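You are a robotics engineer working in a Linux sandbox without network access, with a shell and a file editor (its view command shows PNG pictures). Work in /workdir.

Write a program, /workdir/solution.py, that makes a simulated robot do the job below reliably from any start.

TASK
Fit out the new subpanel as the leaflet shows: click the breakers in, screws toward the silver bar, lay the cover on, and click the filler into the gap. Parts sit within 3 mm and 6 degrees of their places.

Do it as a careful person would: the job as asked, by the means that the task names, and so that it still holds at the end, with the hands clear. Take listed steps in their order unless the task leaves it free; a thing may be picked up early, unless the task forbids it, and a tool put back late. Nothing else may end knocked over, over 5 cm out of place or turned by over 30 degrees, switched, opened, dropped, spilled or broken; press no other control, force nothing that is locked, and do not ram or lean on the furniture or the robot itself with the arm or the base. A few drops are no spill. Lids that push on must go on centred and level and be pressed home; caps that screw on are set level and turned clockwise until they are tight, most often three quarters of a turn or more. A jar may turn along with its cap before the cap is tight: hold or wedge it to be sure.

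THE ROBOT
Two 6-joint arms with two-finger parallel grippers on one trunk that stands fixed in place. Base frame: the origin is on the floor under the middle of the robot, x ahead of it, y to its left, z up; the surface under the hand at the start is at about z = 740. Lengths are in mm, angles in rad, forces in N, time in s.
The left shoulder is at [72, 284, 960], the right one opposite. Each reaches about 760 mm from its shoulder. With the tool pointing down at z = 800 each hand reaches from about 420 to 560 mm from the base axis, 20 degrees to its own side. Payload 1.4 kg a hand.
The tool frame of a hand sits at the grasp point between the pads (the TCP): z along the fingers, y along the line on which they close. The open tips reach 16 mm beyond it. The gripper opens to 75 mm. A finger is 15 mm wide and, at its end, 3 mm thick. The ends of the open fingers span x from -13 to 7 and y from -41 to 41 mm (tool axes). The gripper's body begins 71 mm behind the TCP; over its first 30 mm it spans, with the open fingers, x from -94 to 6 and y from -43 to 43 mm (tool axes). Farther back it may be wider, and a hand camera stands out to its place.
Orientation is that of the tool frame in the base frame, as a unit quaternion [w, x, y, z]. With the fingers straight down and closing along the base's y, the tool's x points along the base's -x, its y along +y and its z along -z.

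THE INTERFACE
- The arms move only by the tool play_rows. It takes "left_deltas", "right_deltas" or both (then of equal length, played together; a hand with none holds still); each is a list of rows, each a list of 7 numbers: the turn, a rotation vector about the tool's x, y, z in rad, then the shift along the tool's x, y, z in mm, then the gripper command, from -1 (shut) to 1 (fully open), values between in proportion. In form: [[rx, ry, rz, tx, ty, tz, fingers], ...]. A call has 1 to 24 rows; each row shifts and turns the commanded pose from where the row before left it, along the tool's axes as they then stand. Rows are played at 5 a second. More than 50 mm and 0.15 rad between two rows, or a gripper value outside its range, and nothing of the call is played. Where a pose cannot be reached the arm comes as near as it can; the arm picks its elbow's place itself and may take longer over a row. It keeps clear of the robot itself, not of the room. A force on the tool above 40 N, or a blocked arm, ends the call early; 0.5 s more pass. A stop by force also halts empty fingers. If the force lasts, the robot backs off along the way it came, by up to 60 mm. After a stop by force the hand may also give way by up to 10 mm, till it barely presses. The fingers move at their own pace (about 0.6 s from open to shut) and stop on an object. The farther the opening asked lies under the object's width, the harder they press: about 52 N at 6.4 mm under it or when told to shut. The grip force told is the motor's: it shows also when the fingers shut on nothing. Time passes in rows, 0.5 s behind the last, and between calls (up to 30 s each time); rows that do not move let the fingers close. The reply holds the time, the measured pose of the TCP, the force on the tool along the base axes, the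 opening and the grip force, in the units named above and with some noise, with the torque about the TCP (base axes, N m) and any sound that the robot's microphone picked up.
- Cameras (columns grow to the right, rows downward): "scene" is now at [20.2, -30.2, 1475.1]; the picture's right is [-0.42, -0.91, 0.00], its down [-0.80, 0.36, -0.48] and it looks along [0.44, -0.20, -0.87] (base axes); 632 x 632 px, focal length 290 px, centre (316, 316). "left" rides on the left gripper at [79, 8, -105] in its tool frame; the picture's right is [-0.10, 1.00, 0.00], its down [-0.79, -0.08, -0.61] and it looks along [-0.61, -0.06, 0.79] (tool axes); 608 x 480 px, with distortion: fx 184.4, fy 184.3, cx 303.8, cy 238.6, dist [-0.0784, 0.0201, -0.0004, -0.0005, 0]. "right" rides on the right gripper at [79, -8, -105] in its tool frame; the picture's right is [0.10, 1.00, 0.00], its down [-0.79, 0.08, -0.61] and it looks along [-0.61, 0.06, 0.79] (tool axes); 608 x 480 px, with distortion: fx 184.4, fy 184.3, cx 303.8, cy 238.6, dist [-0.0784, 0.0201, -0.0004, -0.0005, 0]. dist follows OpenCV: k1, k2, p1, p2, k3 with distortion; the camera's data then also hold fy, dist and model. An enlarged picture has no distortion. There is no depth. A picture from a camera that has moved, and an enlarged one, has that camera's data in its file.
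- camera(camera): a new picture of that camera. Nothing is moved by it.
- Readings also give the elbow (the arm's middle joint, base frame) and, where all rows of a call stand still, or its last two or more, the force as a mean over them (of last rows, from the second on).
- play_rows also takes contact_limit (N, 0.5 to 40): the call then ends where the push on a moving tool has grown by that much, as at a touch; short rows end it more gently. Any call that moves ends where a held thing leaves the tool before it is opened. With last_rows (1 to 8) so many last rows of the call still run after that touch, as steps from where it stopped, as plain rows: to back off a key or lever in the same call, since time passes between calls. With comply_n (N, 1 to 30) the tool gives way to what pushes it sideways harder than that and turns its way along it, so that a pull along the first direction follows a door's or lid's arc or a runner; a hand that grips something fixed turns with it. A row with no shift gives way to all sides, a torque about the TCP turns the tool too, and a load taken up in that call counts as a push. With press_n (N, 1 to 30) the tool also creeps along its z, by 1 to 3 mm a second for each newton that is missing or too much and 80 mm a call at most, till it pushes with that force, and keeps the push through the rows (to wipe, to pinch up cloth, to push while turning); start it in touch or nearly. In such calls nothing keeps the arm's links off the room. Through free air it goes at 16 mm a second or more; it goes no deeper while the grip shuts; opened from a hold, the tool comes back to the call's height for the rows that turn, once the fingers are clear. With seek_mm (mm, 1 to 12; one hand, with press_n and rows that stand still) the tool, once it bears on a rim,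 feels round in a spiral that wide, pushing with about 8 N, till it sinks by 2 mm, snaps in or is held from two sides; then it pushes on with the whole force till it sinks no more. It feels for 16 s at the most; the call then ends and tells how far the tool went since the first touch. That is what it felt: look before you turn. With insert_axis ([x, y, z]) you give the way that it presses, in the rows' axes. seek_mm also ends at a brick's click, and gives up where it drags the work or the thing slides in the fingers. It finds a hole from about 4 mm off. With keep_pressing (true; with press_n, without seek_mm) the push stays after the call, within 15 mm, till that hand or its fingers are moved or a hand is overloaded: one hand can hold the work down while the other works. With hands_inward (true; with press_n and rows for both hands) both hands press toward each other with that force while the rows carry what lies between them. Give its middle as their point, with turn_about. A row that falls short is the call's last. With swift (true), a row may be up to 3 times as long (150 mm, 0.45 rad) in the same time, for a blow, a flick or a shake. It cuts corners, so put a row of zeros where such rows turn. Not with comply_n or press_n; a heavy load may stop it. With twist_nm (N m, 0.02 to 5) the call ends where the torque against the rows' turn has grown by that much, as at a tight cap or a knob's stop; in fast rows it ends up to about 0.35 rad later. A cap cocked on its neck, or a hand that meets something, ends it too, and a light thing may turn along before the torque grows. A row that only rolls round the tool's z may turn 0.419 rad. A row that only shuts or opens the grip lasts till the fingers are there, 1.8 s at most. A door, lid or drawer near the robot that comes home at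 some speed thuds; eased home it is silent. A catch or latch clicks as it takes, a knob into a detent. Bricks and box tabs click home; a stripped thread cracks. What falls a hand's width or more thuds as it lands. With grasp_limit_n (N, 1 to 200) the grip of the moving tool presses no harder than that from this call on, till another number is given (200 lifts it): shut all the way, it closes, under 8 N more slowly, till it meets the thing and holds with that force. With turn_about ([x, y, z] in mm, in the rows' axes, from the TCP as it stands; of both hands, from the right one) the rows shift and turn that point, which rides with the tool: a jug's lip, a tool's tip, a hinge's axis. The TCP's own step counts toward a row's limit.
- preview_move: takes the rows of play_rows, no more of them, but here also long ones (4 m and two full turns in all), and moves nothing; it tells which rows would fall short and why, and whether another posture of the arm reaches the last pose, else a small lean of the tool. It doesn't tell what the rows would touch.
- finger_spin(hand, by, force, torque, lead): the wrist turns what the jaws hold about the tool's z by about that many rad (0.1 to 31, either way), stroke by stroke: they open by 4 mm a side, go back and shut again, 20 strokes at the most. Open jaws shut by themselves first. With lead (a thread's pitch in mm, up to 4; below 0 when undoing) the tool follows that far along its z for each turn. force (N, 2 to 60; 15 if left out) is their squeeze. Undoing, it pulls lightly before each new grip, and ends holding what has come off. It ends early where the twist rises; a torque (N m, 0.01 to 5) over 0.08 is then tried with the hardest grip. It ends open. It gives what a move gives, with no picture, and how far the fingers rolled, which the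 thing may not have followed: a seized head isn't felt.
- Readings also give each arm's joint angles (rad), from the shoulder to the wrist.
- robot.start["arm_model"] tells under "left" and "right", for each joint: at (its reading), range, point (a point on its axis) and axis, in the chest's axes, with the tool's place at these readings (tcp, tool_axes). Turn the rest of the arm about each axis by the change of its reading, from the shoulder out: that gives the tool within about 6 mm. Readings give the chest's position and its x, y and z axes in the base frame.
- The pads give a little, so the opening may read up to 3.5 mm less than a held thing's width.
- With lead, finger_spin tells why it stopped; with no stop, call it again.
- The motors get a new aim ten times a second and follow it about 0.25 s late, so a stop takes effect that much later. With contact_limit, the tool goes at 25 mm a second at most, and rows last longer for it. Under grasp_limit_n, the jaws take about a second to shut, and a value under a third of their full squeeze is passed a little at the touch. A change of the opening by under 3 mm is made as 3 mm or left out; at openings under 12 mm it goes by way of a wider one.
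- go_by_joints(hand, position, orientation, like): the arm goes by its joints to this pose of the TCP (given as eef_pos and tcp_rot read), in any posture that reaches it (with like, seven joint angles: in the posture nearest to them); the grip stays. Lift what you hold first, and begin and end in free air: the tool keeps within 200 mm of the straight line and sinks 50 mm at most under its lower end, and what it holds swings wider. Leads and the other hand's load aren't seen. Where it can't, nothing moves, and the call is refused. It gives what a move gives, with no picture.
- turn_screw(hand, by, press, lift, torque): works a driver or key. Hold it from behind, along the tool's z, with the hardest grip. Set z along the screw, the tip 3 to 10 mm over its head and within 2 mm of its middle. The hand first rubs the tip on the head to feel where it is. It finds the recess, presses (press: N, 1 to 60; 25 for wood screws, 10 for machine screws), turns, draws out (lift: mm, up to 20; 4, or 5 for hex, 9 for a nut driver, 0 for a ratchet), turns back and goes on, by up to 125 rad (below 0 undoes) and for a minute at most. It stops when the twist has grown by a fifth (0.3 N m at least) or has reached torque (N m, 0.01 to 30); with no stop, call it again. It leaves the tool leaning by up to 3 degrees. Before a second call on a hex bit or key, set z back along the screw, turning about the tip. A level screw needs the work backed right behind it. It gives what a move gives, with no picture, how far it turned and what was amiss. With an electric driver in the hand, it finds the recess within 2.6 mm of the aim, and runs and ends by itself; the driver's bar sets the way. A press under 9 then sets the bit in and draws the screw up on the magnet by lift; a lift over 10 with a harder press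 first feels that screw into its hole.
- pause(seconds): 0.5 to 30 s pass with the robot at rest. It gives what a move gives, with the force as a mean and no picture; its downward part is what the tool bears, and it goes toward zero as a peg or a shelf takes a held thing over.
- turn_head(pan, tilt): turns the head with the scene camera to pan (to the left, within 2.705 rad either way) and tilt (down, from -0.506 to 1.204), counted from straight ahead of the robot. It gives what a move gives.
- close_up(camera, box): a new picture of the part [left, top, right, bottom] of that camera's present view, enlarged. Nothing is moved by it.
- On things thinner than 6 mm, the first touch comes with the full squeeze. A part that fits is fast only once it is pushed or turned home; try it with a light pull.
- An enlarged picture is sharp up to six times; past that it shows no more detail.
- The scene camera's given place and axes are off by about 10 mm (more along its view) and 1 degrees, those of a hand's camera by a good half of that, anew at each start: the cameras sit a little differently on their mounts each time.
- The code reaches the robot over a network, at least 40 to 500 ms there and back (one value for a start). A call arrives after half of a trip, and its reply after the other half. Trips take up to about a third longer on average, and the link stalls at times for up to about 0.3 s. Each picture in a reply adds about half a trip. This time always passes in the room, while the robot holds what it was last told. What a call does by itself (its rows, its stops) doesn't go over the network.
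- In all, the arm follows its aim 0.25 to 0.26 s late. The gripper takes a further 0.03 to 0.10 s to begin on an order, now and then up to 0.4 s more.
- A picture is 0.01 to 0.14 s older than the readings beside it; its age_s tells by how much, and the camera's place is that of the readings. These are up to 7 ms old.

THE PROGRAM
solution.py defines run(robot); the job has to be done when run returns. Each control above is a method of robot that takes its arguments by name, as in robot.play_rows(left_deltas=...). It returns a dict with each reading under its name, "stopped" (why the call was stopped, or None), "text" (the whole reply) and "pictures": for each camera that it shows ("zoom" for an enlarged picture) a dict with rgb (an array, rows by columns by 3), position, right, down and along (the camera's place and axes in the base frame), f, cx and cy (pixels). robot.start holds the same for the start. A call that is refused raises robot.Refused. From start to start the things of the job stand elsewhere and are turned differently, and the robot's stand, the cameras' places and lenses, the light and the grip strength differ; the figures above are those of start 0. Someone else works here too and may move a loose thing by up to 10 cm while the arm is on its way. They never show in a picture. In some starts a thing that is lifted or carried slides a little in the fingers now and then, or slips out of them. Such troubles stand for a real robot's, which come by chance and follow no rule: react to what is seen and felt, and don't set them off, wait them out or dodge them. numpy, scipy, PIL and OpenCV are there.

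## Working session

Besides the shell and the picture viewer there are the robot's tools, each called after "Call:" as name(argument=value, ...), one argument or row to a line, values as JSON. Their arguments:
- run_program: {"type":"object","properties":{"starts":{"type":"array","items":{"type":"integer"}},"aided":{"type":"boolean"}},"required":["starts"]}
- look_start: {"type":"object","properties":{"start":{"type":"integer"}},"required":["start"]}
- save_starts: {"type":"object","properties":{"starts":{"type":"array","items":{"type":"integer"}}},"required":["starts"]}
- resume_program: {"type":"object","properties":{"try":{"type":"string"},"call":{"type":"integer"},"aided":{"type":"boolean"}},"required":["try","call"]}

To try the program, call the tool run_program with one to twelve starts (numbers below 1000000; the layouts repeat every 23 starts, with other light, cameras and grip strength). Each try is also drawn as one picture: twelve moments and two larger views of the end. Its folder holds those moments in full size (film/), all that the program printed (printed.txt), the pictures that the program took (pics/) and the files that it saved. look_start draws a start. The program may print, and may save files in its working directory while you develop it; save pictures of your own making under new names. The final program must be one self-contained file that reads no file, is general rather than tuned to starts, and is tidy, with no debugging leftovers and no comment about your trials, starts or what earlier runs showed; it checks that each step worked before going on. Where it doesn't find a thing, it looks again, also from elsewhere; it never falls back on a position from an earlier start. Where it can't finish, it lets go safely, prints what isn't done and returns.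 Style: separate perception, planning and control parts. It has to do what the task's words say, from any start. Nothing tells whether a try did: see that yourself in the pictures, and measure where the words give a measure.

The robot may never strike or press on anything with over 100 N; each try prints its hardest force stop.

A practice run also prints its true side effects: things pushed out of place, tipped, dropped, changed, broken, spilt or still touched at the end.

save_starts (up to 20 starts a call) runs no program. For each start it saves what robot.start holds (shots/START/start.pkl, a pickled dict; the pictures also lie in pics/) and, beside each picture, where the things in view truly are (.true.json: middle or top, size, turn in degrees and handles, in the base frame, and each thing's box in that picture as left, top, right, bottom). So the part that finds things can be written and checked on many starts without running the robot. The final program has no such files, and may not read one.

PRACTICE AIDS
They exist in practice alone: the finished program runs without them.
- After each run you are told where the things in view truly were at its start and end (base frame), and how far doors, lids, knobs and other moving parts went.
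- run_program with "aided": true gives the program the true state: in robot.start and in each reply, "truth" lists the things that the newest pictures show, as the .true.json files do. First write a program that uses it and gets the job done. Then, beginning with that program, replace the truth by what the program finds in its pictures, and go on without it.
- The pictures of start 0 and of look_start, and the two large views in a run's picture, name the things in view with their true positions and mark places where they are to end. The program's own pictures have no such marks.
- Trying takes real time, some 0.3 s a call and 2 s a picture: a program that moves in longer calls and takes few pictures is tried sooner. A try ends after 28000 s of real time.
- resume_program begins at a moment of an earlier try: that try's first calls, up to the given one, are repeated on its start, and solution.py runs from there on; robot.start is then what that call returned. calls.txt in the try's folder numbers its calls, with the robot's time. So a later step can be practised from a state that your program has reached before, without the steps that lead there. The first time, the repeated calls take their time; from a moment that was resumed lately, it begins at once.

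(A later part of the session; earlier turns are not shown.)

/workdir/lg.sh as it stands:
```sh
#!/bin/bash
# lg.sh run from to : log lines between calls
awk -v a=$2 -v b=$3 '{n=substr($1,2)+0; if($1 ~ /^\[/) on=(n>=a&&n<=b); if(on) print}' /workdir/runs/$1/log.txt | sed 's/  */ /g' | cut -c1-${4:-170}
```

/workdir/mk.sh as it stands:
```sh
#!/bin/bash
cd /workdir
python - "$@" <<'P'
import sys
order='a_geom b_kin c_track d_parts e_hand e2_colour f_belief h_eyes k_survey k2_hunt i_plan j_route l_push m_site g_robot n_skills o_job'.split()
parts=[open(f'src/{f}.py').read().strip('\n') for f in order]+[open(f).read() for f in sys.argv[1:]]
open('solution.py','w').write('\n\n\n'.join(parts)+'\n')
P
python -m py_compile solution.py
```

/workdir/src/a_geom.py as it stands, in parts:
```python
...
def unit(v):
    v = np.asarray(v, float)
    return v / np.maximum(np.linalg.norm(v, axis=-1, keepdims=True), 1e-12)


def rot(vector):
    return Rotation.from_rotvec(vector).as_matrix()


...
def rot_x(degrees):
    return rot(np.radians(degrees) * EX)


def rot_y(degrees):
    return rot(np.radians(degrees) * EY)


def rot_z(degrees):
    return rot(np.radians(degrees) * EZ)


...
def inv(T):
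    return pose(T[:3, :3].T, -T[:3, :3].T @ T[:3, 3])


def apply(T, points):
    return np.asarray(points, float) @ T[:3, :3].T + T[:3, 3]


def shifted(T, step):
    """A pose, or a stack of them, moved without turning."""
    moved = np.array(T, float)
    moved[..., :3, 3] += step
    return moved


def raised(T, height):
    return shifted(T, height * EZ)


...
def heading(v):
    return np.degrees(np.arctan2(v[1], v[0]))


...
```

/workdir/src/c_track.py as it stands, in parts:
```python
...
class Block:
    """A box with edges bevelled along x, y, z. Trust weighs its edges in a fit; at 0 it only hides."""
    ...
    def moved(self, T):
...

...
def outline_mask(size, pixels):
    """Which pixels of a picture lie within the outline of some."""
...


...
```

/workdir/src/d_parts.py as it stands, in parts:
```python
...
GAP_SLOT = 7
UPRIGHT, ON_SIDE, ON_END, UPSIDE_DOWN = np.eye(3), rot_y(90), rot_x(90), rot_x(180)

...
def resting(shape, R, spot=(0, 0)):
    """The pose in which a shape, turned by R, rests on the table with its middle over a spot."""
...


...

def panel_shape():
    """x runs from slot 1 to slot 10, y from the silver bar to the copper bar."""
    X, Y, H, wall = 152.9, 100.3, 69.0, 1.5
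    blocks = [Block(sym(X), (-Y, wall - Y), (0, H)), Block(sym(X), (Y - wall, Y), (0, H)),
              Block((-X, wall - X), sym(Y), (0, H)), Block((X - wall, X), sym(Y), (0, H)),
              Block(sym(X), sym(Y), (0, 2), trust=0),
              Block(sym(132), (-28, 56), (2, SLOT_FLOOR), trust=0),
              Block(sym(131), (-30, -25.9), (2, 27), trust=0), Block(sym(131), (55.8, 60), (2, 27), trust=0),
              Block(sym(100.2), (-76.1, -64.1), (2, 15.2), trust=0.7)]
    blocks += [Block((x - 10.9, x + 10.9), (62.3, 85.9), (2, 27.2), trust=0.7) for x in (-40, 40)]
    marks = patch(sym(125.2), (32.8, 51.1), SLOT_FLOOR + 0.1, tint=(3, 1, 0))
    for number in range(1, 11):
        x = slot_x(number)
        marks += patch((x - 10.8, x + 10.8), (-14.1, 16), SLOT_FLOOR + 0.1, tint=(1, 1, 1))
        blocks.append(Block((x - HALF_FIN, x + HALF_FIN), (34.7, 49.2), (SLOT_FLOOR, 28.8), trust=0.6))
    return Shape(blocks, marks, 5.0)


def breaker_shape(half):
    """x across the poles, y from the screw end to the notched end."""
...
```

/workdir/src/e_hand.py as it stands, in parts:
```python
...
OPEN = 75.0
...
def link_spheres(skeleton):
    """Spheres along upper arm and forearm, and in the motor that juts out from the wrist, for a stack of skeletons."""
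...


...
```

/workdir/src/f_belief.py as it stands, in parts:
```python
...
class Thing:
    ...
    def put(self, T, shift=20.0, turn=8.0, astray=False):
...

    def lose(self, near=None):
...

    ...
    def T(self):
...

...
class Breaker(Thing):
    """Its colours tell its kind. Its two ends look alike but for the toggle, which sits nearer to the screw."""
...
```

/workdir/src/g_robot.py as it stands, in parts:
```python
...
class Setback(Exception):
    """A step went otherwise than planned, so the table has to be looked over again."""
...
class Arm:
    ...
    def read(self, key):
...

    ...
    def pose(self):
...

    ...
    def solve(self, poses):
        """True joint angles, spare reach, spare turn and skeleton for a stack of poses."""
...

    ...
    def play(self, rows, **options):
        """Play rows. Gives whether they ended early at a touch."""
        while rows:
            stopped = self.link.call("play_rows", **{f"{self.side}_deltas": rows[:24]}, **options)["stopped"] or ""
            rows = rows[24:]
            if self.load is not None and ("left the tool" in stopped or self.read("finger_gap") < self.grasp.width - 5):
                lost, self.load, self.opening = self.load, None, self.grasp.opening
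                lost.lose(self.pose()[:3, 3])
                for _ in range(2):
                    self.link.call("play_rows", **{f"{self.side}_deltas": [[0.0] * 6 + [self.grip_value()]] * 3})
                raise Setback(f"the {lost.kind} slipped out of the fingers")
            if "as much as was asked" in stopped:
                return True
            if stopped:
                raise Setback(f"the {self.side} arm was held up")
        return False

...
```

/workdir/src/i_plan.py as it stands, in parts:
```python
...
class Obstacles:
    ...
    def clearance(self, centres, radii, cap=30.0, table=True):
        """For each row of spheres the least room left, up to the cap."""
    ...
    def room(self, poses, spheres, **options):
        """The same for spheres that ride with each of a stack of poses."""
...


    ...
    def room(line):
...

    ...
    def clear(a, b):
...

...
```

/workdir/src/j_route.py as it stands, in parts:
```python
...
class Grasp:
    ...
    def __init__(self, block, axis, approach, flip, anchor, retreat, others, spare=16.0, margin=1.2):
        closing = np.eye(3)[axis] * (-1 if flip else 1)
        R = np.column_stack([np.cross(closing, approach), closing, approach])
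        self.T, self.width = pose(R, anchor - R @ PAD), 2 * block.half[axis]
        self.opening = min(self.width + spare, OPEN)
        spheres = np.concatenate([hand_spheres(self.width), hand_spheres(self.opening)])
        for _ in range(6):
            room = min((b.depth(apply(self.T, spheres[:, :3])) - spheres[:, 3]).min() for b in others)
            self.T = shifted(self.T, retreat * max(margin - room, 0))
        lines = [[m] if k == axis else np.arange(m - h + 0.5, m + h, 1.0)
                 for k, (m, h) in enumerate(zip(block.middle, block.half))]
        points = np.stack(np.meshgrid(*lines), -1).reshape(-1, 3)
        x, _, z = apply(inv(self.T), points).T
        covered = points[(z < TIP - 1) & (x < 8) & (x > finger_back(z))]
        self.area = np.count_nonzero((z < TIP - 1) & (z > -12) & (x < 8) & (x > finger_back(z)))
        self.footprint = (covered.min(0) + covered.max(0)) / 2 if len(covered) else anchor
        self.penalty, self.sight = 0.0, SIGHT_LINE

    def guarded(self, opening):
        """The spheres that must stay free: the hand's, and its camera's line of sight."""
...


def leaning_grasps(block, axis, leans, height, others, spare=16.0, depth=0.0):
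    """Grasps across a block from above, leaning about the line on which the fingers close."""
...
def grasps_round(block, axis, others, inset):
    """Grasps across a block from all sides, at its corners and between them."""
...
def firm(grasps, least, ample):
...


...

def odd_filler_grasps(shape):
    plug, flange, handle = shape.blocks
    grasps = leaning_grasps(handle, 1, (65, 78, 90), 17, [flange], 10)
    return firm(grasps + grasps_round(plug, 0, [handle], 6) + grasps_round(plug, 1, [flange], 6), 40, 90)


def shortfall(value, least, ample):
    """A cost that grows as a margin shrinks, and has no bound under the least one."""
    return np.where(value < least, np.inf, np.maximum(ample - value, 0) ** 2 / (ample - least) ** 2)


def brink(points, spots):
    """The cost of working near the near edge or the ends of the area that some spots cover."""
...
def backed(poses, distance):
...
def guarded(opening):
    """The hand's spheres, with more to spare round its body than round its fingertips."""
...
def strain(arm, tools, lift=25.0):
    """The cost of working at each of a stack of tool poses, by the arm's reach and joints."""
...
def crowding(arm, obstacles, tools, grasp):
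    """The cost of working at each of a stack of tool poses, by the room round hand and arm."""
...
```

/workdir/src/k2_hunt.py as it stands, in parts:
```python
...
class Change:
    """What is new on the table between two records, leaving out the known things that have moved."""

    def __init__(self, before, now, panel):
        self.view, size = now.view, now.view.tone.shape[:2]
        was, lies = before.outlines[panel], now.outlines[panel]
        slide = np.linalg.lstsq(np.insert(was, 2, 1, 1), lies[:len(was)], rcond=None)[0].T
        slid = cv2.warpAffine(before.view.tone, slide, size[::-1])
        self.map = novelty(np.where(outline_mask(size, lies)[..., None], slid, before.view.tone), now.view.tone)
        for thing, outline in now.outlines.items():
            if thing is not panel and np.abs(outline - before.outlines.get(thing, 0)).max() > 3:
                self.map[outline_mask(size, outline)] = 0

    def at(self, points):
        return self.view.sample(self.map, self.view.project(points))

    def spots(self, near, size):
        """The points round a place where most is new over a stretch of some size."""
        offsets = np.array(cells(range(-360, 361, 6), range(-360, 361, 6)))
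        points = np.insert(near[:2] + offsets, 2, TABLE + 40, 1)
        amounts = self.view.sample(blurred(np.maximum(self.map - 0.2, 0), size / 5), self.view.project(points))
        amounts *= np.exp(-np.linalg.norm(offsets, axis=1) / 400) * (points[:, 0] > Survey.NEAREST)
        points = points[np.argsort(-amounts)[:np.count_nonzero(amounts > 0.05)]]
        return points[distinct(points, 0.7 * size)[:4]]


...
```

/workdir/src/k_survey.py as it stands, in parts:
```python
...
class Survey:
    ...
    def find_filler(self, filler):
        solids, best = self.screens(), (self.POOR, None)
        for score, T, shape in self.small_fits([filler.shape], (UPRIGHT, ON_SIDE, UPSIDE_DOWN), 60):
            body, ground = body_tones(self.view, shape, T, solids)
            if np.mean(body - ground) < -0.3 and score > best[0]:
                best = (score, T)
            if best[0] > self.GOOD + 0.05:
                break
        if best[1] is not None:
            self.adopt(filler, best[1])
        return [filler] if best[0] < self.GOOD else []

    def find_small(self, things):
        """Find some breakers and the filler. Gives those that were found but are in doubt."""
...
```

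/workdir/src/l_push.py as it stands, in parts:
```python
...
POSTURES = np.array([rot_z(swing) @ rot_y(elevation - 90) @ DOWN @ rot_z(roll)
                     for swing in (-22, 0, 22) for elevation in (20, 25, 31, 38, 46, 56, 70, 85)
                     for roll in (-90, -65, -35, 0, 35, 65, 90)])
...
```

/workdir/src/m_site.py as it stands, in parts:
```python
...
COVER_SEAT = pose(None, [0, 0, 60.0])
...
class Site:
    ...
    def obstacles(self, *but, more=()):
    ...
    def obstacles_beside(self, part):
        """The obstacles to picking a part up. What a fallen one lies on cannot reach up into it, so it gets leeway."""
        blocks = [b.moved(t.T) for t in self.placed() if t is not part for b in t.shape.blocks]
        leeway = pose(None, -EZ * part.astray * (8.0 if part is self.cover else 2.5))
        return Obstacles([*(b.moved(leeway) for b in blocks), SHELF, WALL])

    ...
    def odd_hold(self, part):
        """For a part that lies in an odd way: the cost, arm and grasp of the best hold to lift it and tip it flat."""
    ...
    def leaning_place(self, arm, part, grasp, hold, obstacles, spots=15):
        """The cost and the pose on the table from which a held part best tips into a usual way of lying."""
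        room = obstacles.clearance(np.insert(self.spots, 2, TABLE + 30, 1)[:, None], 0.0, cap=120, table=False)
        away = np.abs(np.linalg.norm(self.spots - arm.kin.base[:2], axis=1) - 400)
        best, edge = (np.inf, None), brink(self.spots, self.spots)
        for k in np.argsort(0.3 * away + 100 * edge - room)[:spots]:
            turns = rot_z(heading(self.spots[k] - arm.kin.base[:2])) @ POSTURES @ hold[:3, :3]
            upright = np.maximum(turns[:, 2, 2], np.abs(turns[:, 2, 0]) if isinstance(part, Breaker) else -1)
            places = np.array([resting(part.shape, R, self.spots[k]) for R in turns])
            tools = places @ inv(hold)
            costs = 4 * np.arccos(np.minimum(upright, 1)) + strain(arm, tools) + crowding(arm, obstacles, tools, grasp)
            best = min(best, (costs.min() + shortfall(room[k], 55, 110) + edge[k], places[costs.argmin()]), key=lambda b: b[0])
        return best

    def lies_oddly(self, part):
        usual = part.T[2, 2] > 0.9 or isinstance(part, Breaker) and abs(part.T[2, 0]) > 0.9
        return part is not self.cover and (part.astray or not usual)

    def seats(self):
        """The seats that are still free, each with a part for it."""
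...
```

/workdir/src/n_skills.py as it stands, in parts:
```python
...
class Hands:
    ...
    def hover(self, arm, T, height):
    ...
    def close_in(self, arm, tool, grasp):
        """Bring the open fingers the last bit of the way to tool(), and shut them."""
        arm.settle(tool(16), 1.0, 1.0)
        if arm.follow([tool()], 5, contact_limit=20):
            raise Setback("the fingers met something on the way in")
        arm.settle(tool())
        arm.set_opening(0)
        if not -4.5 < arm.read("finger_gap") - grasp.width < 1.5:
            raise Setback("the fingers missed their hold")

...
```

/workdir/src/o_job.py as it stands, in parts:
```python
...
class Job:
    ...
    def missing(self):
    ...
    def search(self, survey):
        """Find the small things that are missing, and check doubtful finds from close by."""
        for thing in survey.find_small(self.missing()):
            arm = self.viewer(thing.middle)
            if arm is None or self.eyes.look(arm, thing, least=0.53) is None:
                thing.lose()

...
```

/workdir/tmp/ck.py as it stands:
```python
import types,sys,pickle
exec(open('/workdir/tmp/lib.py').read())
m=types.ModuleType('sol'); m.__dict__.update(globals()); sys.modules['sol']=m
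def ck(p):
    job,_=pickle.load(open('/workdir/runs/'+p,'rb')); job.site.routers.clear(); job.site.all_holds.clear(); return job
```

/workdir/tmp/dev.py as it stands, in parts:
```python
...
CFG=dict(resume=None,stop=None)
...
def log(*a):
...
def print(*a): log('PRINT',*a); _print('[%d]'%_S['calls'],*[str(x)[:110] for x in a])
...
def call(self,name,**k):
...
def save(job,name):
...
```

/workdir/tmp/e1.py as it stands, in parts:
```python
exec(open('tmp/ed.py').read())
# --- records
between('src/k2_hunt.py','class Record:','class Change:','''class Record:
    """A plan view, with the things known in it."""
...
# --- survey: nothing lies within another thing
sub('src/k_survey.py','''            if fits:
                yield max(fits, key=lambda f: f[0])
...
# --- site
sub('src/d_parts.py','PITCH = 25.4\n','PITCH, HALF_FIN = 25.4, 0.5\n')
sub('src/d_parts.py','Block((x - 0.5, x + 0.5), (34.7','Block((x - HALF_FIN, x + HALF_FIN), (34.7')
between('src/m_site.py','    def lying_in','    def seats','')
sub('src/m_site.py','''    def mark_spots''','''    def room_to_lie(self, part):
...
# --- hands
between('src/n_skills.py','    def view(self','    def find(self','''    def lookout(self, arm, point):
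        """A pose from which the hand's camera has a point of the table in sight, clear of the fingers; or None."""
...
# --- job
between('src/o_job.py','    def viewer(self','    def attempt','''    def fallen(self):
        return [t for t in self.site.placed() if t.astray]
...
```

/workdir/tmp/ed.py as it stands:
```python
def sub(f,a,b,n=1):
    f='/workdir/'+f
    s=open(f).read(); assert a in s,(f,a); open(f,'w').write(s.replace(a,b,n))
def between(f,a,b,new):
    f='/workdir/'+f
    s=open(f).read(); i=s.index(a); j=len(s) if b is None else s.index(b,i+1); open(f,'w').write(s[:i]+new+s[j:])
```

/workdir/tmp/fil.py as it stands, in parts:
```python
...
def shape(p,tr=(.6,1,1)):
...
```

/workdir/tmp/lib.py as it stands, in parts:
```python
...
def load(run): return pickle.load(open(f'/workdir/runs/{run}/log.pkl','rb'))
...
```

```bash
cd /workdir; cat >> tmp/t9.py <<'P'
for d in ([0,0,0],[2,2,-2]):
  C.put(shifted(S.panel.T@COVER_SEAT,d),astray=True); ob=S.obstacles_beside(C)
  for arm,g in R.holds[:2]+R.holds[7:9]+R.holds[14:16]:
    tools=(C.T@g.T)[None]; wide,shut=g.guarded(g.opening),g.guarded(g.width)
    print(d,strain(arm,tools),[ob.room(backed(tools, d), wide)[0].round(1) for d in (0,17,35)],[ob.room(raised(tools,h),shut)[0].round(1) for h in (0,12,30)],ob.clearance(*link_spheres(arm.solve(tools)[3])))
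P
python tmp/t9.py | tail -12
```

```text
[0, 0, 0] [0.] [np.float64(10.5), np.float64(17.4), np.float64(30.0)] [np.float64(2.9), np.float64(11.3), np.float64(25.2)] [30.]
[0, 0, 0] [0.17] [np.float64(10.5), np.float64(18.4), np.float64(30.0)] [np.float64(2.9), np.float64(11.3), np.float64(25.0)] [30.]
[0, 0, 0] [inf] [np.float64(5.4), np.float64(17.4), np.float64(30.0)] [np.float64(2.9), np.float64(11.3), np.float64(25.0)] [30.]
[0, 0, 0] [inf] [np.float64(10.5), np.float64(18.4), np.float64(30.0)] [np.float64(2.9), np.float64(11.3), np.float64(24.9)] [30.]
[0, 0, 0] [inf] [np.float64(10.5), np.float64(17.4), np.float64(30.0)] [np.float64(2.9), np.float64(11.3), np.float64(25.2)] [30.]
[0, 0, 0] [inf] [np.float64(10.5), np.float64(18.4), np.float64(30.0)] [np.float64(2.9), np.float64(11.3), np.float64(25.0)] [30.]
[2, 2, -2] [0.] [np.float64(8.5), np.float64(14.5), np.float64(27.5)] [np.float64(0.7), np.float64(8.7), np.float64(22.0)] [30.]
[2, 2, -2] [0.16] [np.float64(8.5), np.float64(15.5), np.float64(29.0)] [np.float64(0.7), np.float64(8.7), np.float64(21.9)] [30.]
[2, 2, -2] [inf] [np.float64(3.5), np.float64(14.5), np.float64(27.6)] [np.float64(0.7), np.float64(8.7), np.float64(21.8)] [30.]
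[2, 2, -2] [inf] [np.float64(8.5), np.float64(15.5), np.float64(29.0)] [np.float64(0.7), np.float64(8.7), np.float64(21.8)] [30.]
[2, 2, -2] [inf] [np.float64(8.5), np.float64(14.5), np.float64(27.5)] [np.float64(0.7), np.float64(8.7), np.float64(22.0)] [30.]
[2, 2, -2] [inf] [np.float64(8.5), np.float64(15.5), np.float64(29.0)] [np.float64(0.7), np.float64(8.7), np.float64(21.9)] [30.]
```

```bash
cd /workdir; python - <<'P'
exec(open('tmp/ed.py').read())
sub('src/m_site.py','(8.0 if part is self.cover else 2.5)','(25.0 if part is self.cover else 2.5)')
sub('src/j_route.py','''        self.opening = min(self.width + spare, OPEN)
''','''        self.opening, self.narrowest = min(self.width + spare, OPEN), self.width - 4.5
''')
between('src/j_route.py','def odd_filler_grasps','def shortfall','''def odd_filler_grasps(shape):
    plug, flange, handle = shape.blocks
    both = Block(*np.stack([flange.low * [1, 1, 0], flange.high], 1))
    lengthwise = grasps_round(both, 1, [handle], 6)
    for grasp in lengthwise:
        grasp.narrowest = 2 * plug.half[1] - 4.5
        grasp.penalty += 0.2
    by_handle = leaning_grasps(handle, 1, (65, 78, 90), 17, [flange], 10)
    return firm(by_handle + grasps_round(plug, 0, [handle], 6) + lengthwise, 40, 90)


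''')
sub('src/n_skills.py','if not -4.5 < arm.read("finger_gap") - grasp.width < 1.5:','if not grasp.narrowest < arm.read("finger_gap") < grasp.width + 1.5:')
sub('src/g_robot.py','self.read("finger_gap") < self.grasp.width - 5','self.read("finger_gap") < self.grasp.narrowest - 0.5')
P
cat > tmp/cfg.py <<'P'
_rng=np.random.default_rng(int(time.time()*1000)%100000); _done={}
_li=Hands.lower_into
def li(self,arm,seat,stages,beyond=0.0):
    key=arm.load.kind; _done[key]=_done.get(key,0)+1
    if _done[key]<=dict(cover=1,filler=4)[key]:
        panel=self.site.panel; k=_rng.integers(-3,3) if key=='filler' else 4
        if k<2:
            off=np.array([_rng.uniform(-40,40),_rng.uniform(-50,50),_rng.uniform(50,110)]); self.hover(arm,panel.T@shifted(seat,off*[1,1,0]+[0,0,50])@inv(arm.hold),off[2]-50)
        else:
            off=stages[k-2]; _li(self,arm,seat,stages[:k-1])
        log('  DROP',arm.load.kind,off)
        g=min(2*(arm.grasp.width+10)/OPEN-1,1); self.link.call('play_rows',**{arm.side+'_deltas':[[0.0]*6+[g]]*4})
        lost,arm.load,arm.opening=arm.load,None,arm.grasp.opening; lost.lose(arm.pose()[:3,3]); raise Setback('dropped '+lost.kind)
    return _li(self,arm,seat,stages,beyond)
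Hands.lower_into=li
Job.SETBACKS_IN_ALL=10; Job.TRIES_PER_STEP=8
CFG.update(resume=['035_start8/ck_lay_cover.pkl','035_start9/ck_lay_cover.pkl'])
_r=Job.run
def _run(self): self.setbacks=0; self.site.all_holds.clear(); _r(self)
Job.run=_run
P
./mk.sh tmp/dev.py tmp/cfg.py
```

```text
(no output)
```

Call:
resume_program(
  try="035_start8",
  call=1562,
  aided=true,
)

```text
start 8: the program ran to its end; ended at 2769 s after 435 calls; force stops 0; side effects: none; picture: runs/042_start8/film.png
truly, at the start (base frame, mm): new subpanel middle [370.0, -201.0, 774.0], turned 5.0 degrees; subpanel cover middle [737.0, 116.0, 750.0], turned 117.0 degrees; double breaker middle [504.0, 211.0, 765.0], turned 52.0 degrees; twenty amp breaker middle [461.0, -16.0, 752.0], turned -45.0 degrees; fifteen amp breaker middle [482.0, -383.0, 752.0], turned 178.0 degrees; ground fault breaker middle [470.0, 60.0, 752.0], turned -21.0 degrees; twenty amp breaker middle [602.0, -258.0, 752.0], turned -110.0 degrees; fifteen amp breaker middle [449.0, -513.0, 752.0], turned -41.0 degrees; fifteen amp breaker middle [297.0, -602.0, 752.0], turned 172.0 degrees; twenty amp breaker middle [367.0, -375.0, 752.0], turned 125.0 degrees; filler plate middle [553.0, -729.0, 750.0], turned -21.0 degrees
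truly, at the end (base frame, mm): new subpanel middle [371.0, -201.0, 774.0], turned 5.0 degrees; subpanel cover middle [369.0, -200.0, 810.0], turned 5.0 degrees; double breaker middle [268.0, -195.0, 794.0], turned 5.0 degrees; twenty amp breaker middle [382.0, -185.0, 794.0], turned 5.0 degrees; fifteen amp breaker middle [331.0, -189.0, 794.0], turned 5.0 degrees; ground fault breaker middle [357.0, -187.0, 794.0], turned 5.0 degrees; twenty amp breaker middle [306.0, -192.0, 794.0], turned 5.0 degrees; fifteen amp breaker middle [433.0, -180.0, 794.0], turned 5.0 degrees; fifteen amp breaker middle [458.0, -178.0, 794.0], turned 6.0 degrees; twenty amp breaker middle [483.0, -176.0, 794.0], turned 5.0 degrees; filler plate middle [406.0, -182.0, 821.0], turned 5.0 degrees
[1676] Setback: dropped cover
[1791] Setback: dropped filler
[1820] Setback: dropped filler
[1858] Setback: dropped filler
[1893] Setback: dropped filler
[1997] The subpanel is fitted out.
[1997] FINISHED real 613
```

Call:
resume_program(
  try="035_start9",
  call=1259,
  aided=true,
)

```text
start 9: the program ran to its end; ended at 2667 s after 400 calls; force stops 0; side effects: none; picture: runs/043_start9/film.png
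truly, at the start (base frame, mm): new subpanel middle [595.0, -61.0, 774.0], turned -84.0 degrees; subpanel cover middle [778.0, 352.0, 750.0], turned -7.0 degrees; double breaker middle [430.0, 240.0, 765.0], turned -128.0 degrees; twenty amp breaker middle [346.0, 418.0, 752.0], turned -142.0 degrees; fifteen amp breaker middle [408.0, 20.0, 752.0], turned -87.0 degrees; ground fault breaker middle [672.0, 162.0, 752.0], turned -51.0 degrees; twenty amp breaker middle [488.0, 391.0, 752.0], turned -15.0 degrees; fifteen amp breaker middle [538.0, -533.0, 752.0], turned -131.0 degrees; fifteen amp breaker middle [476.0, -290.0, 752.0], turned -148.0 degrees; twenty amp breaker middle [644.0, -318.0, 752.0], turned 11.0 degrees; filler plate middle [346.0, -350.0, 750.0], turned 127.0 degrees
truly, at the end (base frame, mm): new subpanel middle [435.0, -88.0, 774.0], turned -85.0 degrees; subpanel cover middle [435.0, -87.0, 810.0], turned -85.0 degrees; double breaker middle [441.0, 15.0, 794.0], turned -85.0 degrees; twenty amp breaker middle [445.0, -23.0, 794.0], turned -86.0 degrees; fifteen amp breaker middle [459.0, -175.0, 794.0], turned -85.0 degrees; ground fault breaker middle [449.0, -74.0, 794.0], turned -85.0 degrees; twenty amp breaker middle [451.0, -99.0, 794.0], turned -86.0 degrees; fifteen amp breaker middle [447.0, -48.0, 794.0], turned -85.0 degrees; fifteen amp breaker middle [456.0, -149.0, 794.0], turned -85.0 degrees; twenty amp breaker middle [460.0, -200.0, 794.0], turned -85.0 degrees; filler plate middle [583.0, -373.0, 751.0], turned -172.0 degrees
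[1349] Setback: dropped cover
[1441] Setback: dropped filler
[1471] Setback: dropped filler
[1584] Setback: the filler is not where it was
[1599] Setback: the filler is not where it was
[1613] Setback: the filler is not where it was
[1628] Setback: the filler is not where it was
[1643] Setback: the filler is not where it was
[1657] Setback: the filler is not where it was
[1659] Not done, still to go in: filler
[1659] FINISHED real 731
```

```bash
cd /workdir; ./lg.sh 043_start9 1470 1615 200 | grep -vE "bear|look head (lea)|feel|rel "
```

```text
[1470 2234] DROP filler [ 1.2 -16.6 73.9]
[1471 2236] PRINT Setback: dropped filler
[1484 2246] look head panel #47 sc 0.63 least 0.63 merit 0.61 moved [-0.1 0.1 -0.9] 0.5deg 
[1484 2246] look_for_fallen filler [ 443. -120.6 914.7]
[1486 2246] hunt #48 16s [ 485. -127.] T:[ 454. -122. 823.] t180 | 1.51 [ 455. -115. 834.] t176 | 1.50 [ 463. -117. 823.] t178 | 1.49 [ 455. -115. 836.] t164
[1490 2286] look right panel #49 sc 0.57 least 0.57 merit 0.56 moved [-0.5 0.8 -2.5] 0.7deg 
[1491 2286] choose True [ 455.1 -114.9 833.6] t176 True
[1491 2286] look head filler #58 sc 0.71 least 0.71 merit 0.71 moved [ 1.1 -0.1 -1.6] 1.0deg 
[1491 2286] look right filler #59 sc 0.54 least 0.54 merit 0.52 moved [ 6.7 -1.8 -10.2] 2.0deg 
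[1491 2286] survey [('lea', [885, -69]), ('pan', [443, -81]), ('fil', [463, -117])]
[1491 2286] pick right filler W[0. 1.]/99 [ 462.8 -116.5 821.9]
[1493 2296] look right filler #60 sc 0.51 least 0.51 merit 0.50 moved [-1.8 -0.5 -2.2] 2.7deg 
[1496 2299] look right filler #61 sc 0.51 least 0.51 merit 0.50 moved [-0.2 1. 0.5] 0.5deg 
[1500 2305] opening 0 -> 23.6 [-3.3, -2.1, -0.3]
[1502 2306] inhand #62 sc 0.54 least 0.54 merit 0.53 moved [ 0.9 -0.3 0.1] 4.7deg off nominal [0.1 0.1 0.3] [-0. 4.7 0.2] 
[1503 2309] set_down right [ 495. -371.2 761.8] [-0.9 -0.4 -0.3]
[1507 2322] inhand #63 sc 0.68 least 0.68 merit 0.68 moved [ 0.4 -0.4 -0. ] 1.5deg off nominal [0.3 0.3 0.1] [ 0.1 6.1 -0.3] 
[1518 2333] opening 38 -> 37.2 [1.0, 0.5, 0.7]
[1519 2335] look_near [ 496.9 -371. 756.4]
[1523 2343] look right filler #64 sc 0.76 least 0.76 merit 0.76 moved [ 0.6 -0.1 -1.3] 0.3deg 
[1523 2343] pick right filler W[0. 1.]/99 [ 506.5 -372.5 749.9]
[1525 2355] look right filler #65 sc 0.66 least 0.66 merit 0.66 moved [ 1.2 1.4 -1.4] 0.3deg 
[1528 2358] look right filler #66 sc 0.55 least 0.55 merit 0.55 moved [ 0.5 1.2 -1.2] 0.6deg 
[1536 2367] opening 0 -> 22.4 [0.7, 0.1, 1.1]
[1538 2369] inhand #67 sc 0.68 least 0.68 merit 0.65 moved [ 0.3 -1.1 -2.1] 6.9deg off nominal [-0.3 0. -1.8] [-0.6 6.8 0.5] 
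[1538 2369] set_down right [ 585. -371.2 761.8] [-0.9 0.4 -0.3]
[1542 2382] inhand #68 sc 0.69 least 0.69 merit 0.69 moved [ 0.2 0.1 -0.1] 1.0deg off nominal [-0.4 -0.1 -2. ] [-1.1 7.7 0.7] 
[1562 2403] opening 38 -> 36.9 [-2.1, 0.5, 7.2]
[1563 2405] look_near [ 587.4 -372. 754.1]
[1564 2408] path end error 13.6 mm 2.1 deg right [ 557.2 -370.7 780.3] [ 641.3 -387.1 836.9] [ 638.9 -389.6 823.8] 12 [-0.18, 0.76, 1.69, -0.24, 1.32, -0.8] []
[1568 2414] look right filler #69 sc 0.59 least 0.59 merit 0.59 moved [ 0.6 0. -1.2] 0.5deg 
[1570 2421] look right filler #70 sc 0.46 least 0.46 merit 0.45 moved [ 1.5 0.9 -1. ] 0.1deg FAILED
[1581 2429] look head panel #70 sc 0.65 least 0.65 merit 0.62 moved [ 0. -0.1 -0.8] 0.5deg 
[1581 2429] look head filler #70 sc 0.66 least 0.66 merit 0.66 moved [-0.1 -0.1 -0. ] 0.7deg 
[1581 2429] survey [('lea', [885, -69]), ('pan', [443, -81]), ('fil', [590, -364])]
[1581 2429] pick right filler W[-0.3 1. ]/173 [ 589.5 -364.4 749.9]
[1584 2459] look right filler #71 sc 0.39 least 0.38 merit 0.37 moved [ 1.5 -5.7 -4.2] 1.0deg FAILED
[1584 2459] PRINT Setback: the filler is not where it was
[1596 2470] look head panel #71 sc 0.65 least 0.65 merit 0.63 moved [ 0. -0. -0.8] 0.5deg 
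[1596 2470] look head filler #71 sc 0.66 least 0.66 merit 0.66 moved [-0.1 -0.1 -0. ] 0.6deg 
[1596 2470] survey [('lea', [885, -69]), ('pan', [443, -81]), ('fil', [590, -364])]
[1596 2470] pick right filler W[-0.3 1. ]/173 [ 589.6 -364.3 749.9]
[1599 2498] look right filler #72 sc 0.37 least 0.37 merit 0.37 moved [ 1.5 -5.8 -2.5] 1.1deg FAILED
[1599 2498] PRINT Setback: the filler is not where it was
[1610 2509] look head panel #72 sc 0.65 least 0.65 merit 0.63 moved [ 0.1 0. -0.8] 0.4deg 
[1610 2509] look head filler #72 sc 0.66 least 0.66 merit 0.66 moved [-0.1 0. -0. ] 0.5deg 
[1610 2509] survey [('lea', [885, -69]), ('pan', [443, -81]), ('fil', [590, -364])]
[1610 2509] pick right filler W[-0.3 1. ]/173 [ 589.6 -364.5 749.9]
[1613 2536] look right filler #73 sc 0.38 least 0.38 merit 0.37 moved [ 1.5 -5.6 -2.9] 1.4deg FAILED
[1613 2536] PRINT Setback: the filler is not where it was
```

```bash
cd /workdir; grep -n "POSTURES" -B1 -A3 src/l_push.py src/b_kin.py src/a_geom.py | head -40; cat src/a_geom.py | sed -n 1,112p
```

```text
src/l_push.py-4-
src/l_push.py:5:POSTURES = np.array([rot_z(swing) @ rot_y(elevation - 90) @ DOWN @ rot_z(roll)
src/l_push.py-6-                     for swing in (-22, 0, 22) for elevation in (20, 25, 31, 38, 46, 56, 70, 85)
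src/l_push.py-7-                     for roll in (-90, -65, -35, 0, 35, 65, 90)])
src/l_push.py-8-
--
src/l_push.py-53-    """Tool poses, one for each posture, that touch a face, and the cost of doing so away from the fingertips."""
src/l_push.py:54:    R = rot_z(heading(face.point - arm.kin.base)) @ POSTURES
src/l_push.py-55-    fingers = hand_spheres(0)[:2 * len(FINGER)]
src/l_push.py-56-    centres, radii = fingers[:, :3] @ R.transpose(0, 2, 1), fingers[:, 3]
src/l_push.py-57-    height = face.tip - (centres[..., 2] - radii)[:, fingers[:, 2] > 5].min(1)
import itertools

import cv2
import numpy as np
from scipy.optimize import linear_sum_assignment
from scipy.spatial.transform import Rotation

# ======================================================================================
# Geometry
# ======================================================================================

EX, EY, EZ = np.eye(3)


def unit(v):
    v = np.asarray(v, float)
    return v / np.maximum(np.linalg.norm(v, axis=-1, keepdims=True), 1e-12)


def rot(vector):
    return Rotation.from_rotvec(vector).as_matrix()


def rotvec(matrix):
    return Rotation.from_matrix(matrix).as_rotvec()


def rot_x(degrees):
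    return rot(np.radians(degrees) * EX)


def rot_y(degrees):
    return rot(np.radians(degrees) * EY)


def rot_z(degrees):
    return rot(np.radians(degrees) * EZ)


def pose(R=None, p=None):
    T = np.eye(4)
    if R is not None:
        T[:3, :3] = R
    if p is not None:
        T[:3, 3] = p
    return T


HALF_TURN = pose(rot_z(180))
DOWN = rot_y(180)


def inv(T):
    return pose(T[:3, :3].T, -T[:3, :3].T @ T[:3, 3])


def apply(T, points):
    return np.asarray(points, float) @ T[:3, :3].T + T[:3, 3]


def shifted(T, step):
    """A pose, or a stack of them, moved without turning."""
    moved = np.array(T, float)
    moved[..., :3, 3] += step
    return moved


def raised(T, height):
    return shifted(T, height * EZ)


def gap(A, B):
    """Distance (mm) and angle (degrees) between two poses."""
    return (np.linalg.norm(A[:3, 3] - B[:3, 3]),
            np.degrees(np.linalg.norm(rotvec(A[:3, :3].T @ B[:3, :3]))))


def blend(A, B, t):
    turn = rotvec(A[:3, :3].T @ B[:3, :3])
    return pose(A[:3, :3] @ rot(turn * t), A[:3, 3] + t * (B[:3, 3] - A[:3, 3]))


def wrap(angle):
    return (angle + np.pi) % (2 * np.pi) - np.pi


def nudged(T, twist, pivot):
    """T shifted by twist[:3] and turned by twist[3:] about the pivot, both in the outer frame."""
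    R = rot(twist[3:])
    return pose(R, pivot + twist[:3] - R @ pivot) @ T


def spun(T, pivot, degrees):
    """T turned about the vertical through a point given in its own frame."""
    return nudged(T, np.r_[0, 0, 0, 0, 0, np.radians(degrees)], apply(T, pivot))


def heading(v):
    return np.degrees(np.arctan2(v[1], v[0]))


def twist_between(A, B, pivot):
    """The twist about the pivot that takes pose A to pose B."""
    R = B[:3, :3] @ A[:3, :3].T
    return np.concatenate([B[:3, 3] - pivot - R @ (A[:3, 3] - pivot), rotvec(R)])


def transport(lever):
    """The matrix that restates a twist about a point that lies one lever further."""
    M = np.eye(6)
    M[:3, 3:] = np.cross(np.eye(3), lever).T
    return M
```

```bash
cd /workdir; python - <<'P'
exec(open('tmp/ed.py').read())
sub('src/d_parts.py','''def panel_shape():''','''def tipped(shape, ups):
    """For each way that may be up in a shape's frame, the way that is up once it has rolled to rest on the table."""
    corners = shape.corners - np.average([b.middle for b in shape.blocks], 0, [b.half.prod() for b in shape.blocks])
    for _ in range(120):
        lowest = corners[(ups @ corners.T).argmin(1)]
        ups = unit(ups + 0.02 * unit(lowest - ups * np.sum(ups * lowest, 1, keepdims=True)))
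    return ups


def panel_shape():''')
sub('src/d_parts.py','''UPRIGHT, ON_SIDE, ON_END, UPSIDE_DOWN = np.eye(3), rot_y(90), rot_x(90), rot_x(180)''','''UPRIGHT, ON_SIDE, ON_END, UPSIDE_DOWN, ON_HANDLE = np.eye(3), rot_y(90), rot_x(90), rot_x(180), rot_y(129)''')
sub('src/k_survey.py','(UPRIGHT, ON_SIDE, UPSIDE_DOWN), 60)','(UPRIGHT, ON_SIDE, UPSIDE_DOWN, ON_HANDLE), 60)')
between('src/m_site.py','        best, edge = (np.inf, None)','    def lies_oddly','''        best, edge = (np.inf, None), brink(self.spots, self.spots)
        ups = (POSTURES @ hold[:3, :3])[:, 2]
        rests = tipped(part.shape, ups)
        usual = np.maximum(rests[:, 2], np.abs(rests[:, 0]) if isinstance(part, Breaker) else -1)
        angles = np.arccos(np.minimum([usual, np.sum(ups * rests, 1)], 1))
        tipping = 3 * angles[0] + 2.5 * angles[1] + 4 * POSTURES[:, 2, 1] ** 2
        for k in np.argsort(0.3 * away + 100 * edge - room)[:spots]:
            turns = rot_z(heading(self.spots[k] - arm.kin.base[:2])) @ POSTURES @ hold[:3, :3]
            places = np.array([resting(part.shape, R, self.spots[k]) for R in turns])
            tools = places @ inv(hold)
            costs = tipping + strain(arm, tools) + crowding(arm, obstacles, tools, grasp)
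            best = min(best, (costs.min() + shortfall(room[k], 55, 110) + edge[k], places[costs.argmin()]), key=lambda b: b[0])
        return best

''')
P
cat > tmp/t9.py <<'P'
exec(open('/workdir/tmp/ck.py').read())
job=ck('043_start9/ck_clear_hands.pkl'); S=job.site; F=S.filler
tilt=lambda u:np.degrees(np.arccos(np.clip(u[2],-1,1))).round()
def trial(F,R,xy,yaw):
    t0=time.time(); F.put(resting(F.shape,rot_z(yaw)@R,xy)); out=[]
    for k in range(4):
        if not S.lies_oddly(F): break
        c,arm,g=S.odd_hold(F)
        if not np.isfinite(c): out.append('NONE'); break
        c2,P=S.leaning_place(arm,F,g,inv(g.T),S.obstacles(F)); u=tipped(F.shape,P[2:3,:3])[0]; tool=P@g.T
        out.append('%.1f w%.0f a%d pick elev %.0f put elev %.0f roll %.0f: %.0f->%.0f'%(c,g.width,g.area,np.degrees(np.arcsin(-(F.T@g.T)[2,2])),np.degrees(np.arcsin(-tool[2,2])),np.degrees(np.arcsin(tool[2,1])),tilt(P[2,:3]),tilt(u)))
        v=np.cross(u,P[2,:3]); F.put(resting(F.shape,P[:3,:3]@rot(unit(v)*np.arccos(min(1,u@P[2,:3]))),apply(P,F.shape.middle)))
    print(tilt(R[2]),xy,yaw,out,'%.0fs'%(time.time()-t0))
for R in (UPSIDE_DOWN,ON_HANDLE,ON_SIDE):
    for xy,yaw in (((500,-370),0),((500,-370),80),((380,250),40)): trial(F,R,xy,yaw)
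B=Breaker(F.belief,'twenty',breaker_shape(12.6)); S.things.append(B); F.lose()
for R in (UPSIDE_DOWN,ON_END,ON_END.T):
    for xy,yaw in (((500,-370),0),((500,-370),80)): trial(B,R,xy,yaw)
P
python tmp/t9.py
```

```text
180.0 (500, -370) 0 ['8.6 w50 a110 pick elev 90 put elev 46 roll 0: 136->129', '6.3 w50 a113 pick elev 87 put elev 56 roll 0: 92->90', '2.5 w26 a58 pick elev 78 put elev 46 roll 0: 34->0'] 35s
180.0 (500, -370) 80 ['8.4 w50 a109 pick elev 72 put elev 56 roll 0: 128->129', '6.3 w50 a112 pick elev 87 put elev 56 roll 0: 92->90', '2.5 w26 a58 pick elev 78 put elev 46 roll 0: 34->0'] 32s
180.0 (380, 250) 40 ['8.4 w50 a111 pick elev 72 put elev 56 roll 0: 128->129', '6.3 w50 a113 pick elev 87 put elev 56 roll 0: 92->90', '2.5 w26 a58 pick elev 78 put elev 46 roll 0: 34->0'] 14s
129.0 (500, -370) 0 ['6.3 w50 a112 pick elev 87 put elev 56 roll 0: 92->90', '2.5 w26 a58 pick elev 78 put elev 46 roll 0: 34->0'] 16s
129.0 (500, -370) 80 ['6.3 w50 a112 pick elev 87 put elev 56 roll 0: 92->90', '2.5 w26 a58 pick elev 78 put elev 46 roll 0: 34->0'] 21s
129.0 (380, 250) 40 ['6.3 w50 a112 pick elev 87 put elev 56 roll 0: 92->90', '2.5 w26 a58 pick elev 78 put elev 46 roll 0: 34->0'] 8s
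90.0 (500, -370) 0 ['2.6 w26 a70 pick elev 90 put elev 46 roll 0: 46->3'] 8s
90.0 (500, -370) 80 ['2.5 w26 a58 pick elev 78 put elev 46 roll 0: 34->0'] 14s
90.0 (380, 250) 40 ['2.3 w26 a50 pick elev 65 put elev 46 roll 0: 21->0'] 6s
180.0 (500, -370) 0 ['4.4 w25 a208 pick elev 54 put elev 70 roll -18: 148->91'] 14s
180.0 (500, -370) 80 ['4.4 w25 a408 pick elev 36 put elev 70 roll -18: 132->90'] 9s
90.0 (500, -370) 0 ['1.5 w25 a194 pick elev 72 put elev 31 roll 0: 13->0'] 16s
90.0 (500, -370) 80 ['0.8 w52 a203 pick elev 48 put elev 46 roll 0: 90->90'] 13s
90.0 (500, -370) 0 ['1.0 w25 a408 pick elev 54 put elev 38 roll 0: 2->0'] 15s
90.0 (500, -370) 80 ['1.2 w52 a203 pick elev 48 put elev 46 roll 0: 90->90'] 13s
```

```bash
cd /workdir; python - <<'P'
exec(open('tmp/ed.py').read())
sub('src/k2_hunt.py','''        for thing, outline in now.outlines.items():
''','''        for thing in before.outlines.keys() - now.outlines.keys():
            mask = outline_mask(size, before.outlines[thing])
            self.map[mask] = np.maximum(-self.map[mask], 0)
        for thing, outline in now.outlines.items():
''')
sub('src/k2_hunt.py','''    """What is new on the table between two records, leaving out the known things that have moved."""''',
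'''    """What is unaccounted for between two records: what is new, and what has stayed where a lost thing was."""''')
sub('src/o_job.py','''        for thing in survey.find_small(self.missing()):
''','''        missing = self.missing()
        doubtful = survey.find_small(missing)
        for thing in doubtful if self.tries < 2 else [t for t in missing if t.anchor is not None]:
''')
P
./mk.sh tmp/dev.py tmp/cfg.py
```

```text
(no output)
```

Call:
resume_program(
  try="035_start9",
  call=1259,
  aided=true,
)

```text
start 9: the program ran to its end; ended at 3564 s after 569 calls; force stops 0; side effects: none; picture: runs/044_start9/film.png
truly, at the start (base frame, mm): new subpanel middle [595.0, -61.0, 774.0], turned -84.0 degrees; subpanel cover middle [778.0, 352.0, 750.0], turned -7.0 degrees; double breaker middle [430.0, 240.0, 765.0], turned -128.0 degrees; twenty amp breaker middle [346.0, 418.0, 752.0], turned -142.0 degrees; fifteen amp breaker middle [408.0, 20.0, 752.0], turned -87.0 degrees; ground fault breaker middle [672.0, 162.0, 752.0], turned -51.0 degrees; twenty amp breaker middle [488.0, 391.0, 752.0], turned -15.0 degrees; fifteen amp breaker middle [538.0, -533.0, 752.0], turned -131.0 degrees; fifteen amp breaker middle [476.0, -290.0, 752.0], turned -148.0 degrees; twenty amp breaker middle [644.0, -318.0, 752.0], turned 11.0 degrees; filler plate middle [346.0, -350.0, 750.0], turned 127.0 degrees
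truly, at the end (base frame, mm): new subpanel middle [436.0, -87.0, 774.0], turned -85.0 degrees; subpanel cover middle [435.0, -87.0, 810.0], turned -85.0 degrees; double breaker middle [441.0, 16.0, 794.0], turned -85.0 degrees; twenty amp breaker middle [445.0, -22.0, 794.0], turned -86.0 degrees; fifteen amp breaker middle [459.0, -174.0, 794.0], turned -85.0 degrees; ground fault breaker middle [449.0, -73.0, 794.0], turned -85.0 degrees; twenty amp breaker middle [452.0, -98.0, 794.0], turned -86.0 degrees; fifteen amp breaker middle [447.0, -48.0, 794.0], turned -85.0 degrees; fifteen amp breaker middle [456.0, -149.0, 794.0], turned -85.0 degrees; twenty amp breaker middle [461.0, -200.0, 794.0], turned -85.0 degrees; filler plate middle [584.0, -197.0, 752.0], turned -91.0 degrees
[1351] Setback: dropped cover
[1441] Setback: dropped filler
[1499] Setback: not found: filler
[1556] Setback: not found: filler
[1617] Setback: not found: filler
[1668] Setback: not found: filler
[1723] Setback: not found: filler
[1774] Setback: not found: filler
[1827] Setback: not found: filler
[1828] Not done, still to go in: filler
[1828] FINISHED real 1591
```

Call:
resume_program(
  try="035_start8",
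  call=1562,
  aided=true,
)

```text
start 8: the program ran to its end; ended at 3466 s after 576 calls; force stops 0; side effects: none; picture: runs/045_start8/film.png
truly, at the start (base frame, mm): new subpanel middle [370.0, -201.0, 774.0], turned 5.0 degrees; subpanel cover middle [737.0, 116.0, 750.0], turned 117.0 degrees; double breaker middle [504.0, 211.0, 765.0], turned 52.0 degrees; twenty amp breaker middle [461.0, -16.0, 752.0], turned -45.0 degrees; fifteen amp breaker middle [482.0, -383.0, 752.0], turned 178.0 degrees; ground fault breaker middle [470.0, 60.0, 752.0], turned -21.0 degrees; twenty amp breaker middle [602.0, -258.0, 752.0], turned -110.0 degrees; fifteen amp breaker middle [449.0, -513.0, 752.0], turned -41.0 degrees; fifteen amp breaker middle [297.0, -602.0, 752.0], turned 172.0 degrees; twenty amp breaker middle [367.0, -375.0, 752.0], turned 125.0 degrees; filler plate middle [553.0, -729.0, 750.0], turned -21.0 degrees
truly, at the end (base frame, mm): new subpanel middle [371.0, -201.0, 774.0], turned 5.0 degrees; subpanel cover middle [370.0, -200.0, 810.0], turned 5.0 degrees; double breaker middle [268.0, -195.0, 794.0], turned 5.0 degrees; twenty amp breaker middle [382.0, -185.0, 794.0], turned 5.0 degrees; fifteen amp breaker middle [331.0, -189.0, 794.0], turned 5.0 degrees; ground fault breaker middle [357.0, -187.0, 794.0], turned 5.0 degrees; twenty amp breaker middle [306.0, -192.0, 794.0], turned 5.0 degrees; fifteen amp breaker middle [432.0, -180.0, 794.0], turned 5.0 degrees; fifteen amp breaker middle [458.0, -178.0, 794.0], turned 6.0 degrees; twenty amp breaker middle [483.0, -176.0, 794.0], turned 5.0 degrees; filler plate middle [549.0, -288.0, 754.0], turned 137.0 degrees
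[1675] Setback: dropped cover
[1795] Setback: dropped filler
[1843] Setback: not found: filler
[1893] Setback: not found: filler
[1941] Setback: not found: filler
[1988] Setback: not found: filler
[2038] Setback: not found: filler
[2086] Setback: not found: filler
[2137] Setback: not found: filler
[2138] Not done, still to go in: filler
[2138] FINISHED real 1187
```

```bash
cd /workdir; ./lg.sh 044_start9 1440 1560 220 | grep -vE "bear|look head (lea)|feel|rel "; ./lg.sh 045_start8 1794 1895 220 | grep -vE "bear|look head (lea)|feel|rel "
```

```text
[1440 2162] DROP filler [ 28.1 39.6 104.2]
[1441 2165] PRINT Setback: dropped filler
[1452 2176] look head panel #36 sc 0.67 least 0.67 merit 0.64 moved [ 0. -0. -0.9] 0.4deg 
[1452 2176] look_for_fallen filler [ 504.6 -140. 924.8]
[1454 2176] hunt #37 18s [ 589. -188.] T:[ 584. -197. 752.] t87 | 1.16 [ 554. -174. 827.] t102
[1457 2217] look right panel #38 sc 0.65 least 0.65 merit 0.64 moved [-0.8 -0.7 -3.3] 0.8deg 
[1458 2217] choose False [ 553.9 -173.7 826.7] t102 True
[1462 2224] hunt #40 15s [ 361. -314.] T:[ 584. -197. 752.] t87
[1462 2224] look_near [ 504.6 -140. 924.8]
[1465 2246] look_near (650, -150)
[1467 2250] look_near (650, 150)
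[1472 2270] look_near (650, -450)
[1477 2290] look_near (650, 450)
[1482 2307] look_near (370, -150)
[1487 2324] look_near (370, 150)
[1492 2341] look_near (370, -450)
[1496 2357] look_near (370, 450)
[1499 2370] PRINT Setback: not found: filler
[1511 2384] look head panel #40 sc 0.66 least 0.66 merit 0.64 moved [ 0. 0. -0.9] 0.4deg 
[1511 2384] look_for_fallen filler [ 504.6 -140. 924.8]
[1513 2384] hunt #41 18s [ 589. -188.] T:[ 584. -197. 752.] t87
[1515 2384] hunt #42 15s [ 325. -314.] T:[ 584. -197. 752.] t87
[1517 2384] hunt #43 14s [ 367. -314.] T:[ 584. -197. 752.] t87
[1517 2384] look_near [ 504.6 -140. 924.8]
[1520 2459] look_near (650, -150)
[1522 2463] look_near (650, 150)
[1527 2483] look_near (650, -450)
[1532 2502] look_near (650, 450)
[1537 2519] look_near (370, -150)
[1542 2536] look_near (370, 150)
[1547 2553] look_near (370, -450)
[1551 2568] look_near (370, 450)
[1556 2582] PRINT Setback: not found: filler
[1794 2425] DROP filler [ 33.3 -20.2 89.7]
[1795 2427] PRINT Setback: dropped filler
[1806 2433] look head panel #47 sc 0.67 least 0.67 merit 0.63 moved [ 0.1 -0. -1.1] 0.4deg 
[1806 2433] look_for_fallen filler [ 441.3 -192.5 927.9]
[1806 2433] look_near [ 441.3 -192.5 927.9]
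[1809 2451] look_near (650, -150)
[1811 2456] look_near (650, 150)
[1816 2474] look_near (650, -450)
[1821 2491] look_near (650, 450)
[1826 2507] look_near (370, -150)
[1831 2523] look_near (370, 150)
[1836 2538] look_near (370, -450)
[1840 2552] look_near (370, 450)
[1843 2564] PRINT Setback: not found: filler
[1855 2580] look head panel #47 sc 0.67 least 0.67 merit 0.64 moved [ 0. -0. -1.1] 0.4deg 
[1855 2580] look_for_fallen filler [ 441.3 -192.5 927.9]
[1855 2580] look_near [ 441.3 -192.5 927.9]
[1858 2600] look_near (650, -150)
[1860 2605] look_near (650, 150)
[1866 2624] look_near (650, -450)
[1871 2640] look_near (650, 450)
[1876 2656] look_near (370, -150)
[1881 2672] look_near (370, 150)
[1886 2686] look_near (370, -450)
[1890 2700] look_near (370, 450)
[1893 2711] PRINT Setback: not found: filler
```

```bash
cd /workdir; python - <<'P'
import glob,re
from PIL import Image
ims=[]
for run,cs in (('044_start9',(1454,1465,1467)),('045_start8',(1809,1811,1821))):
    R='runs/'+run; L=[l.split() for l in open(R+'/calls.txt')]
    calls=[int(l[0]) for l in L if l[-1]=='close_up']
    zs=sorted(glob.glob(R+'/pics/*_zoom.png'),key=lambda f:int(re.findall(r'(\d+)_zoom',f)[0])); print(len(calls),len(zs),calls[:2],calls[-1])
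    m=dict(zip(calls[::-1],zs[::-1])); off=0 if calls[-1]>1000 else (1259 if '9' in run[-1] else 1562)
    ims+=[Image.open(m[c-off]) for c in cs]
M=Image.new('RGB',(1800,960))
for k,i in enumerate(ims): M.paste(i.resize((600,480)),((k%3)*600,(k//3)*480))
M.save('tmp/a.png')
P
```

```text
496 189 [5, 6] 1827
580 179 [6, 7] 2137
```

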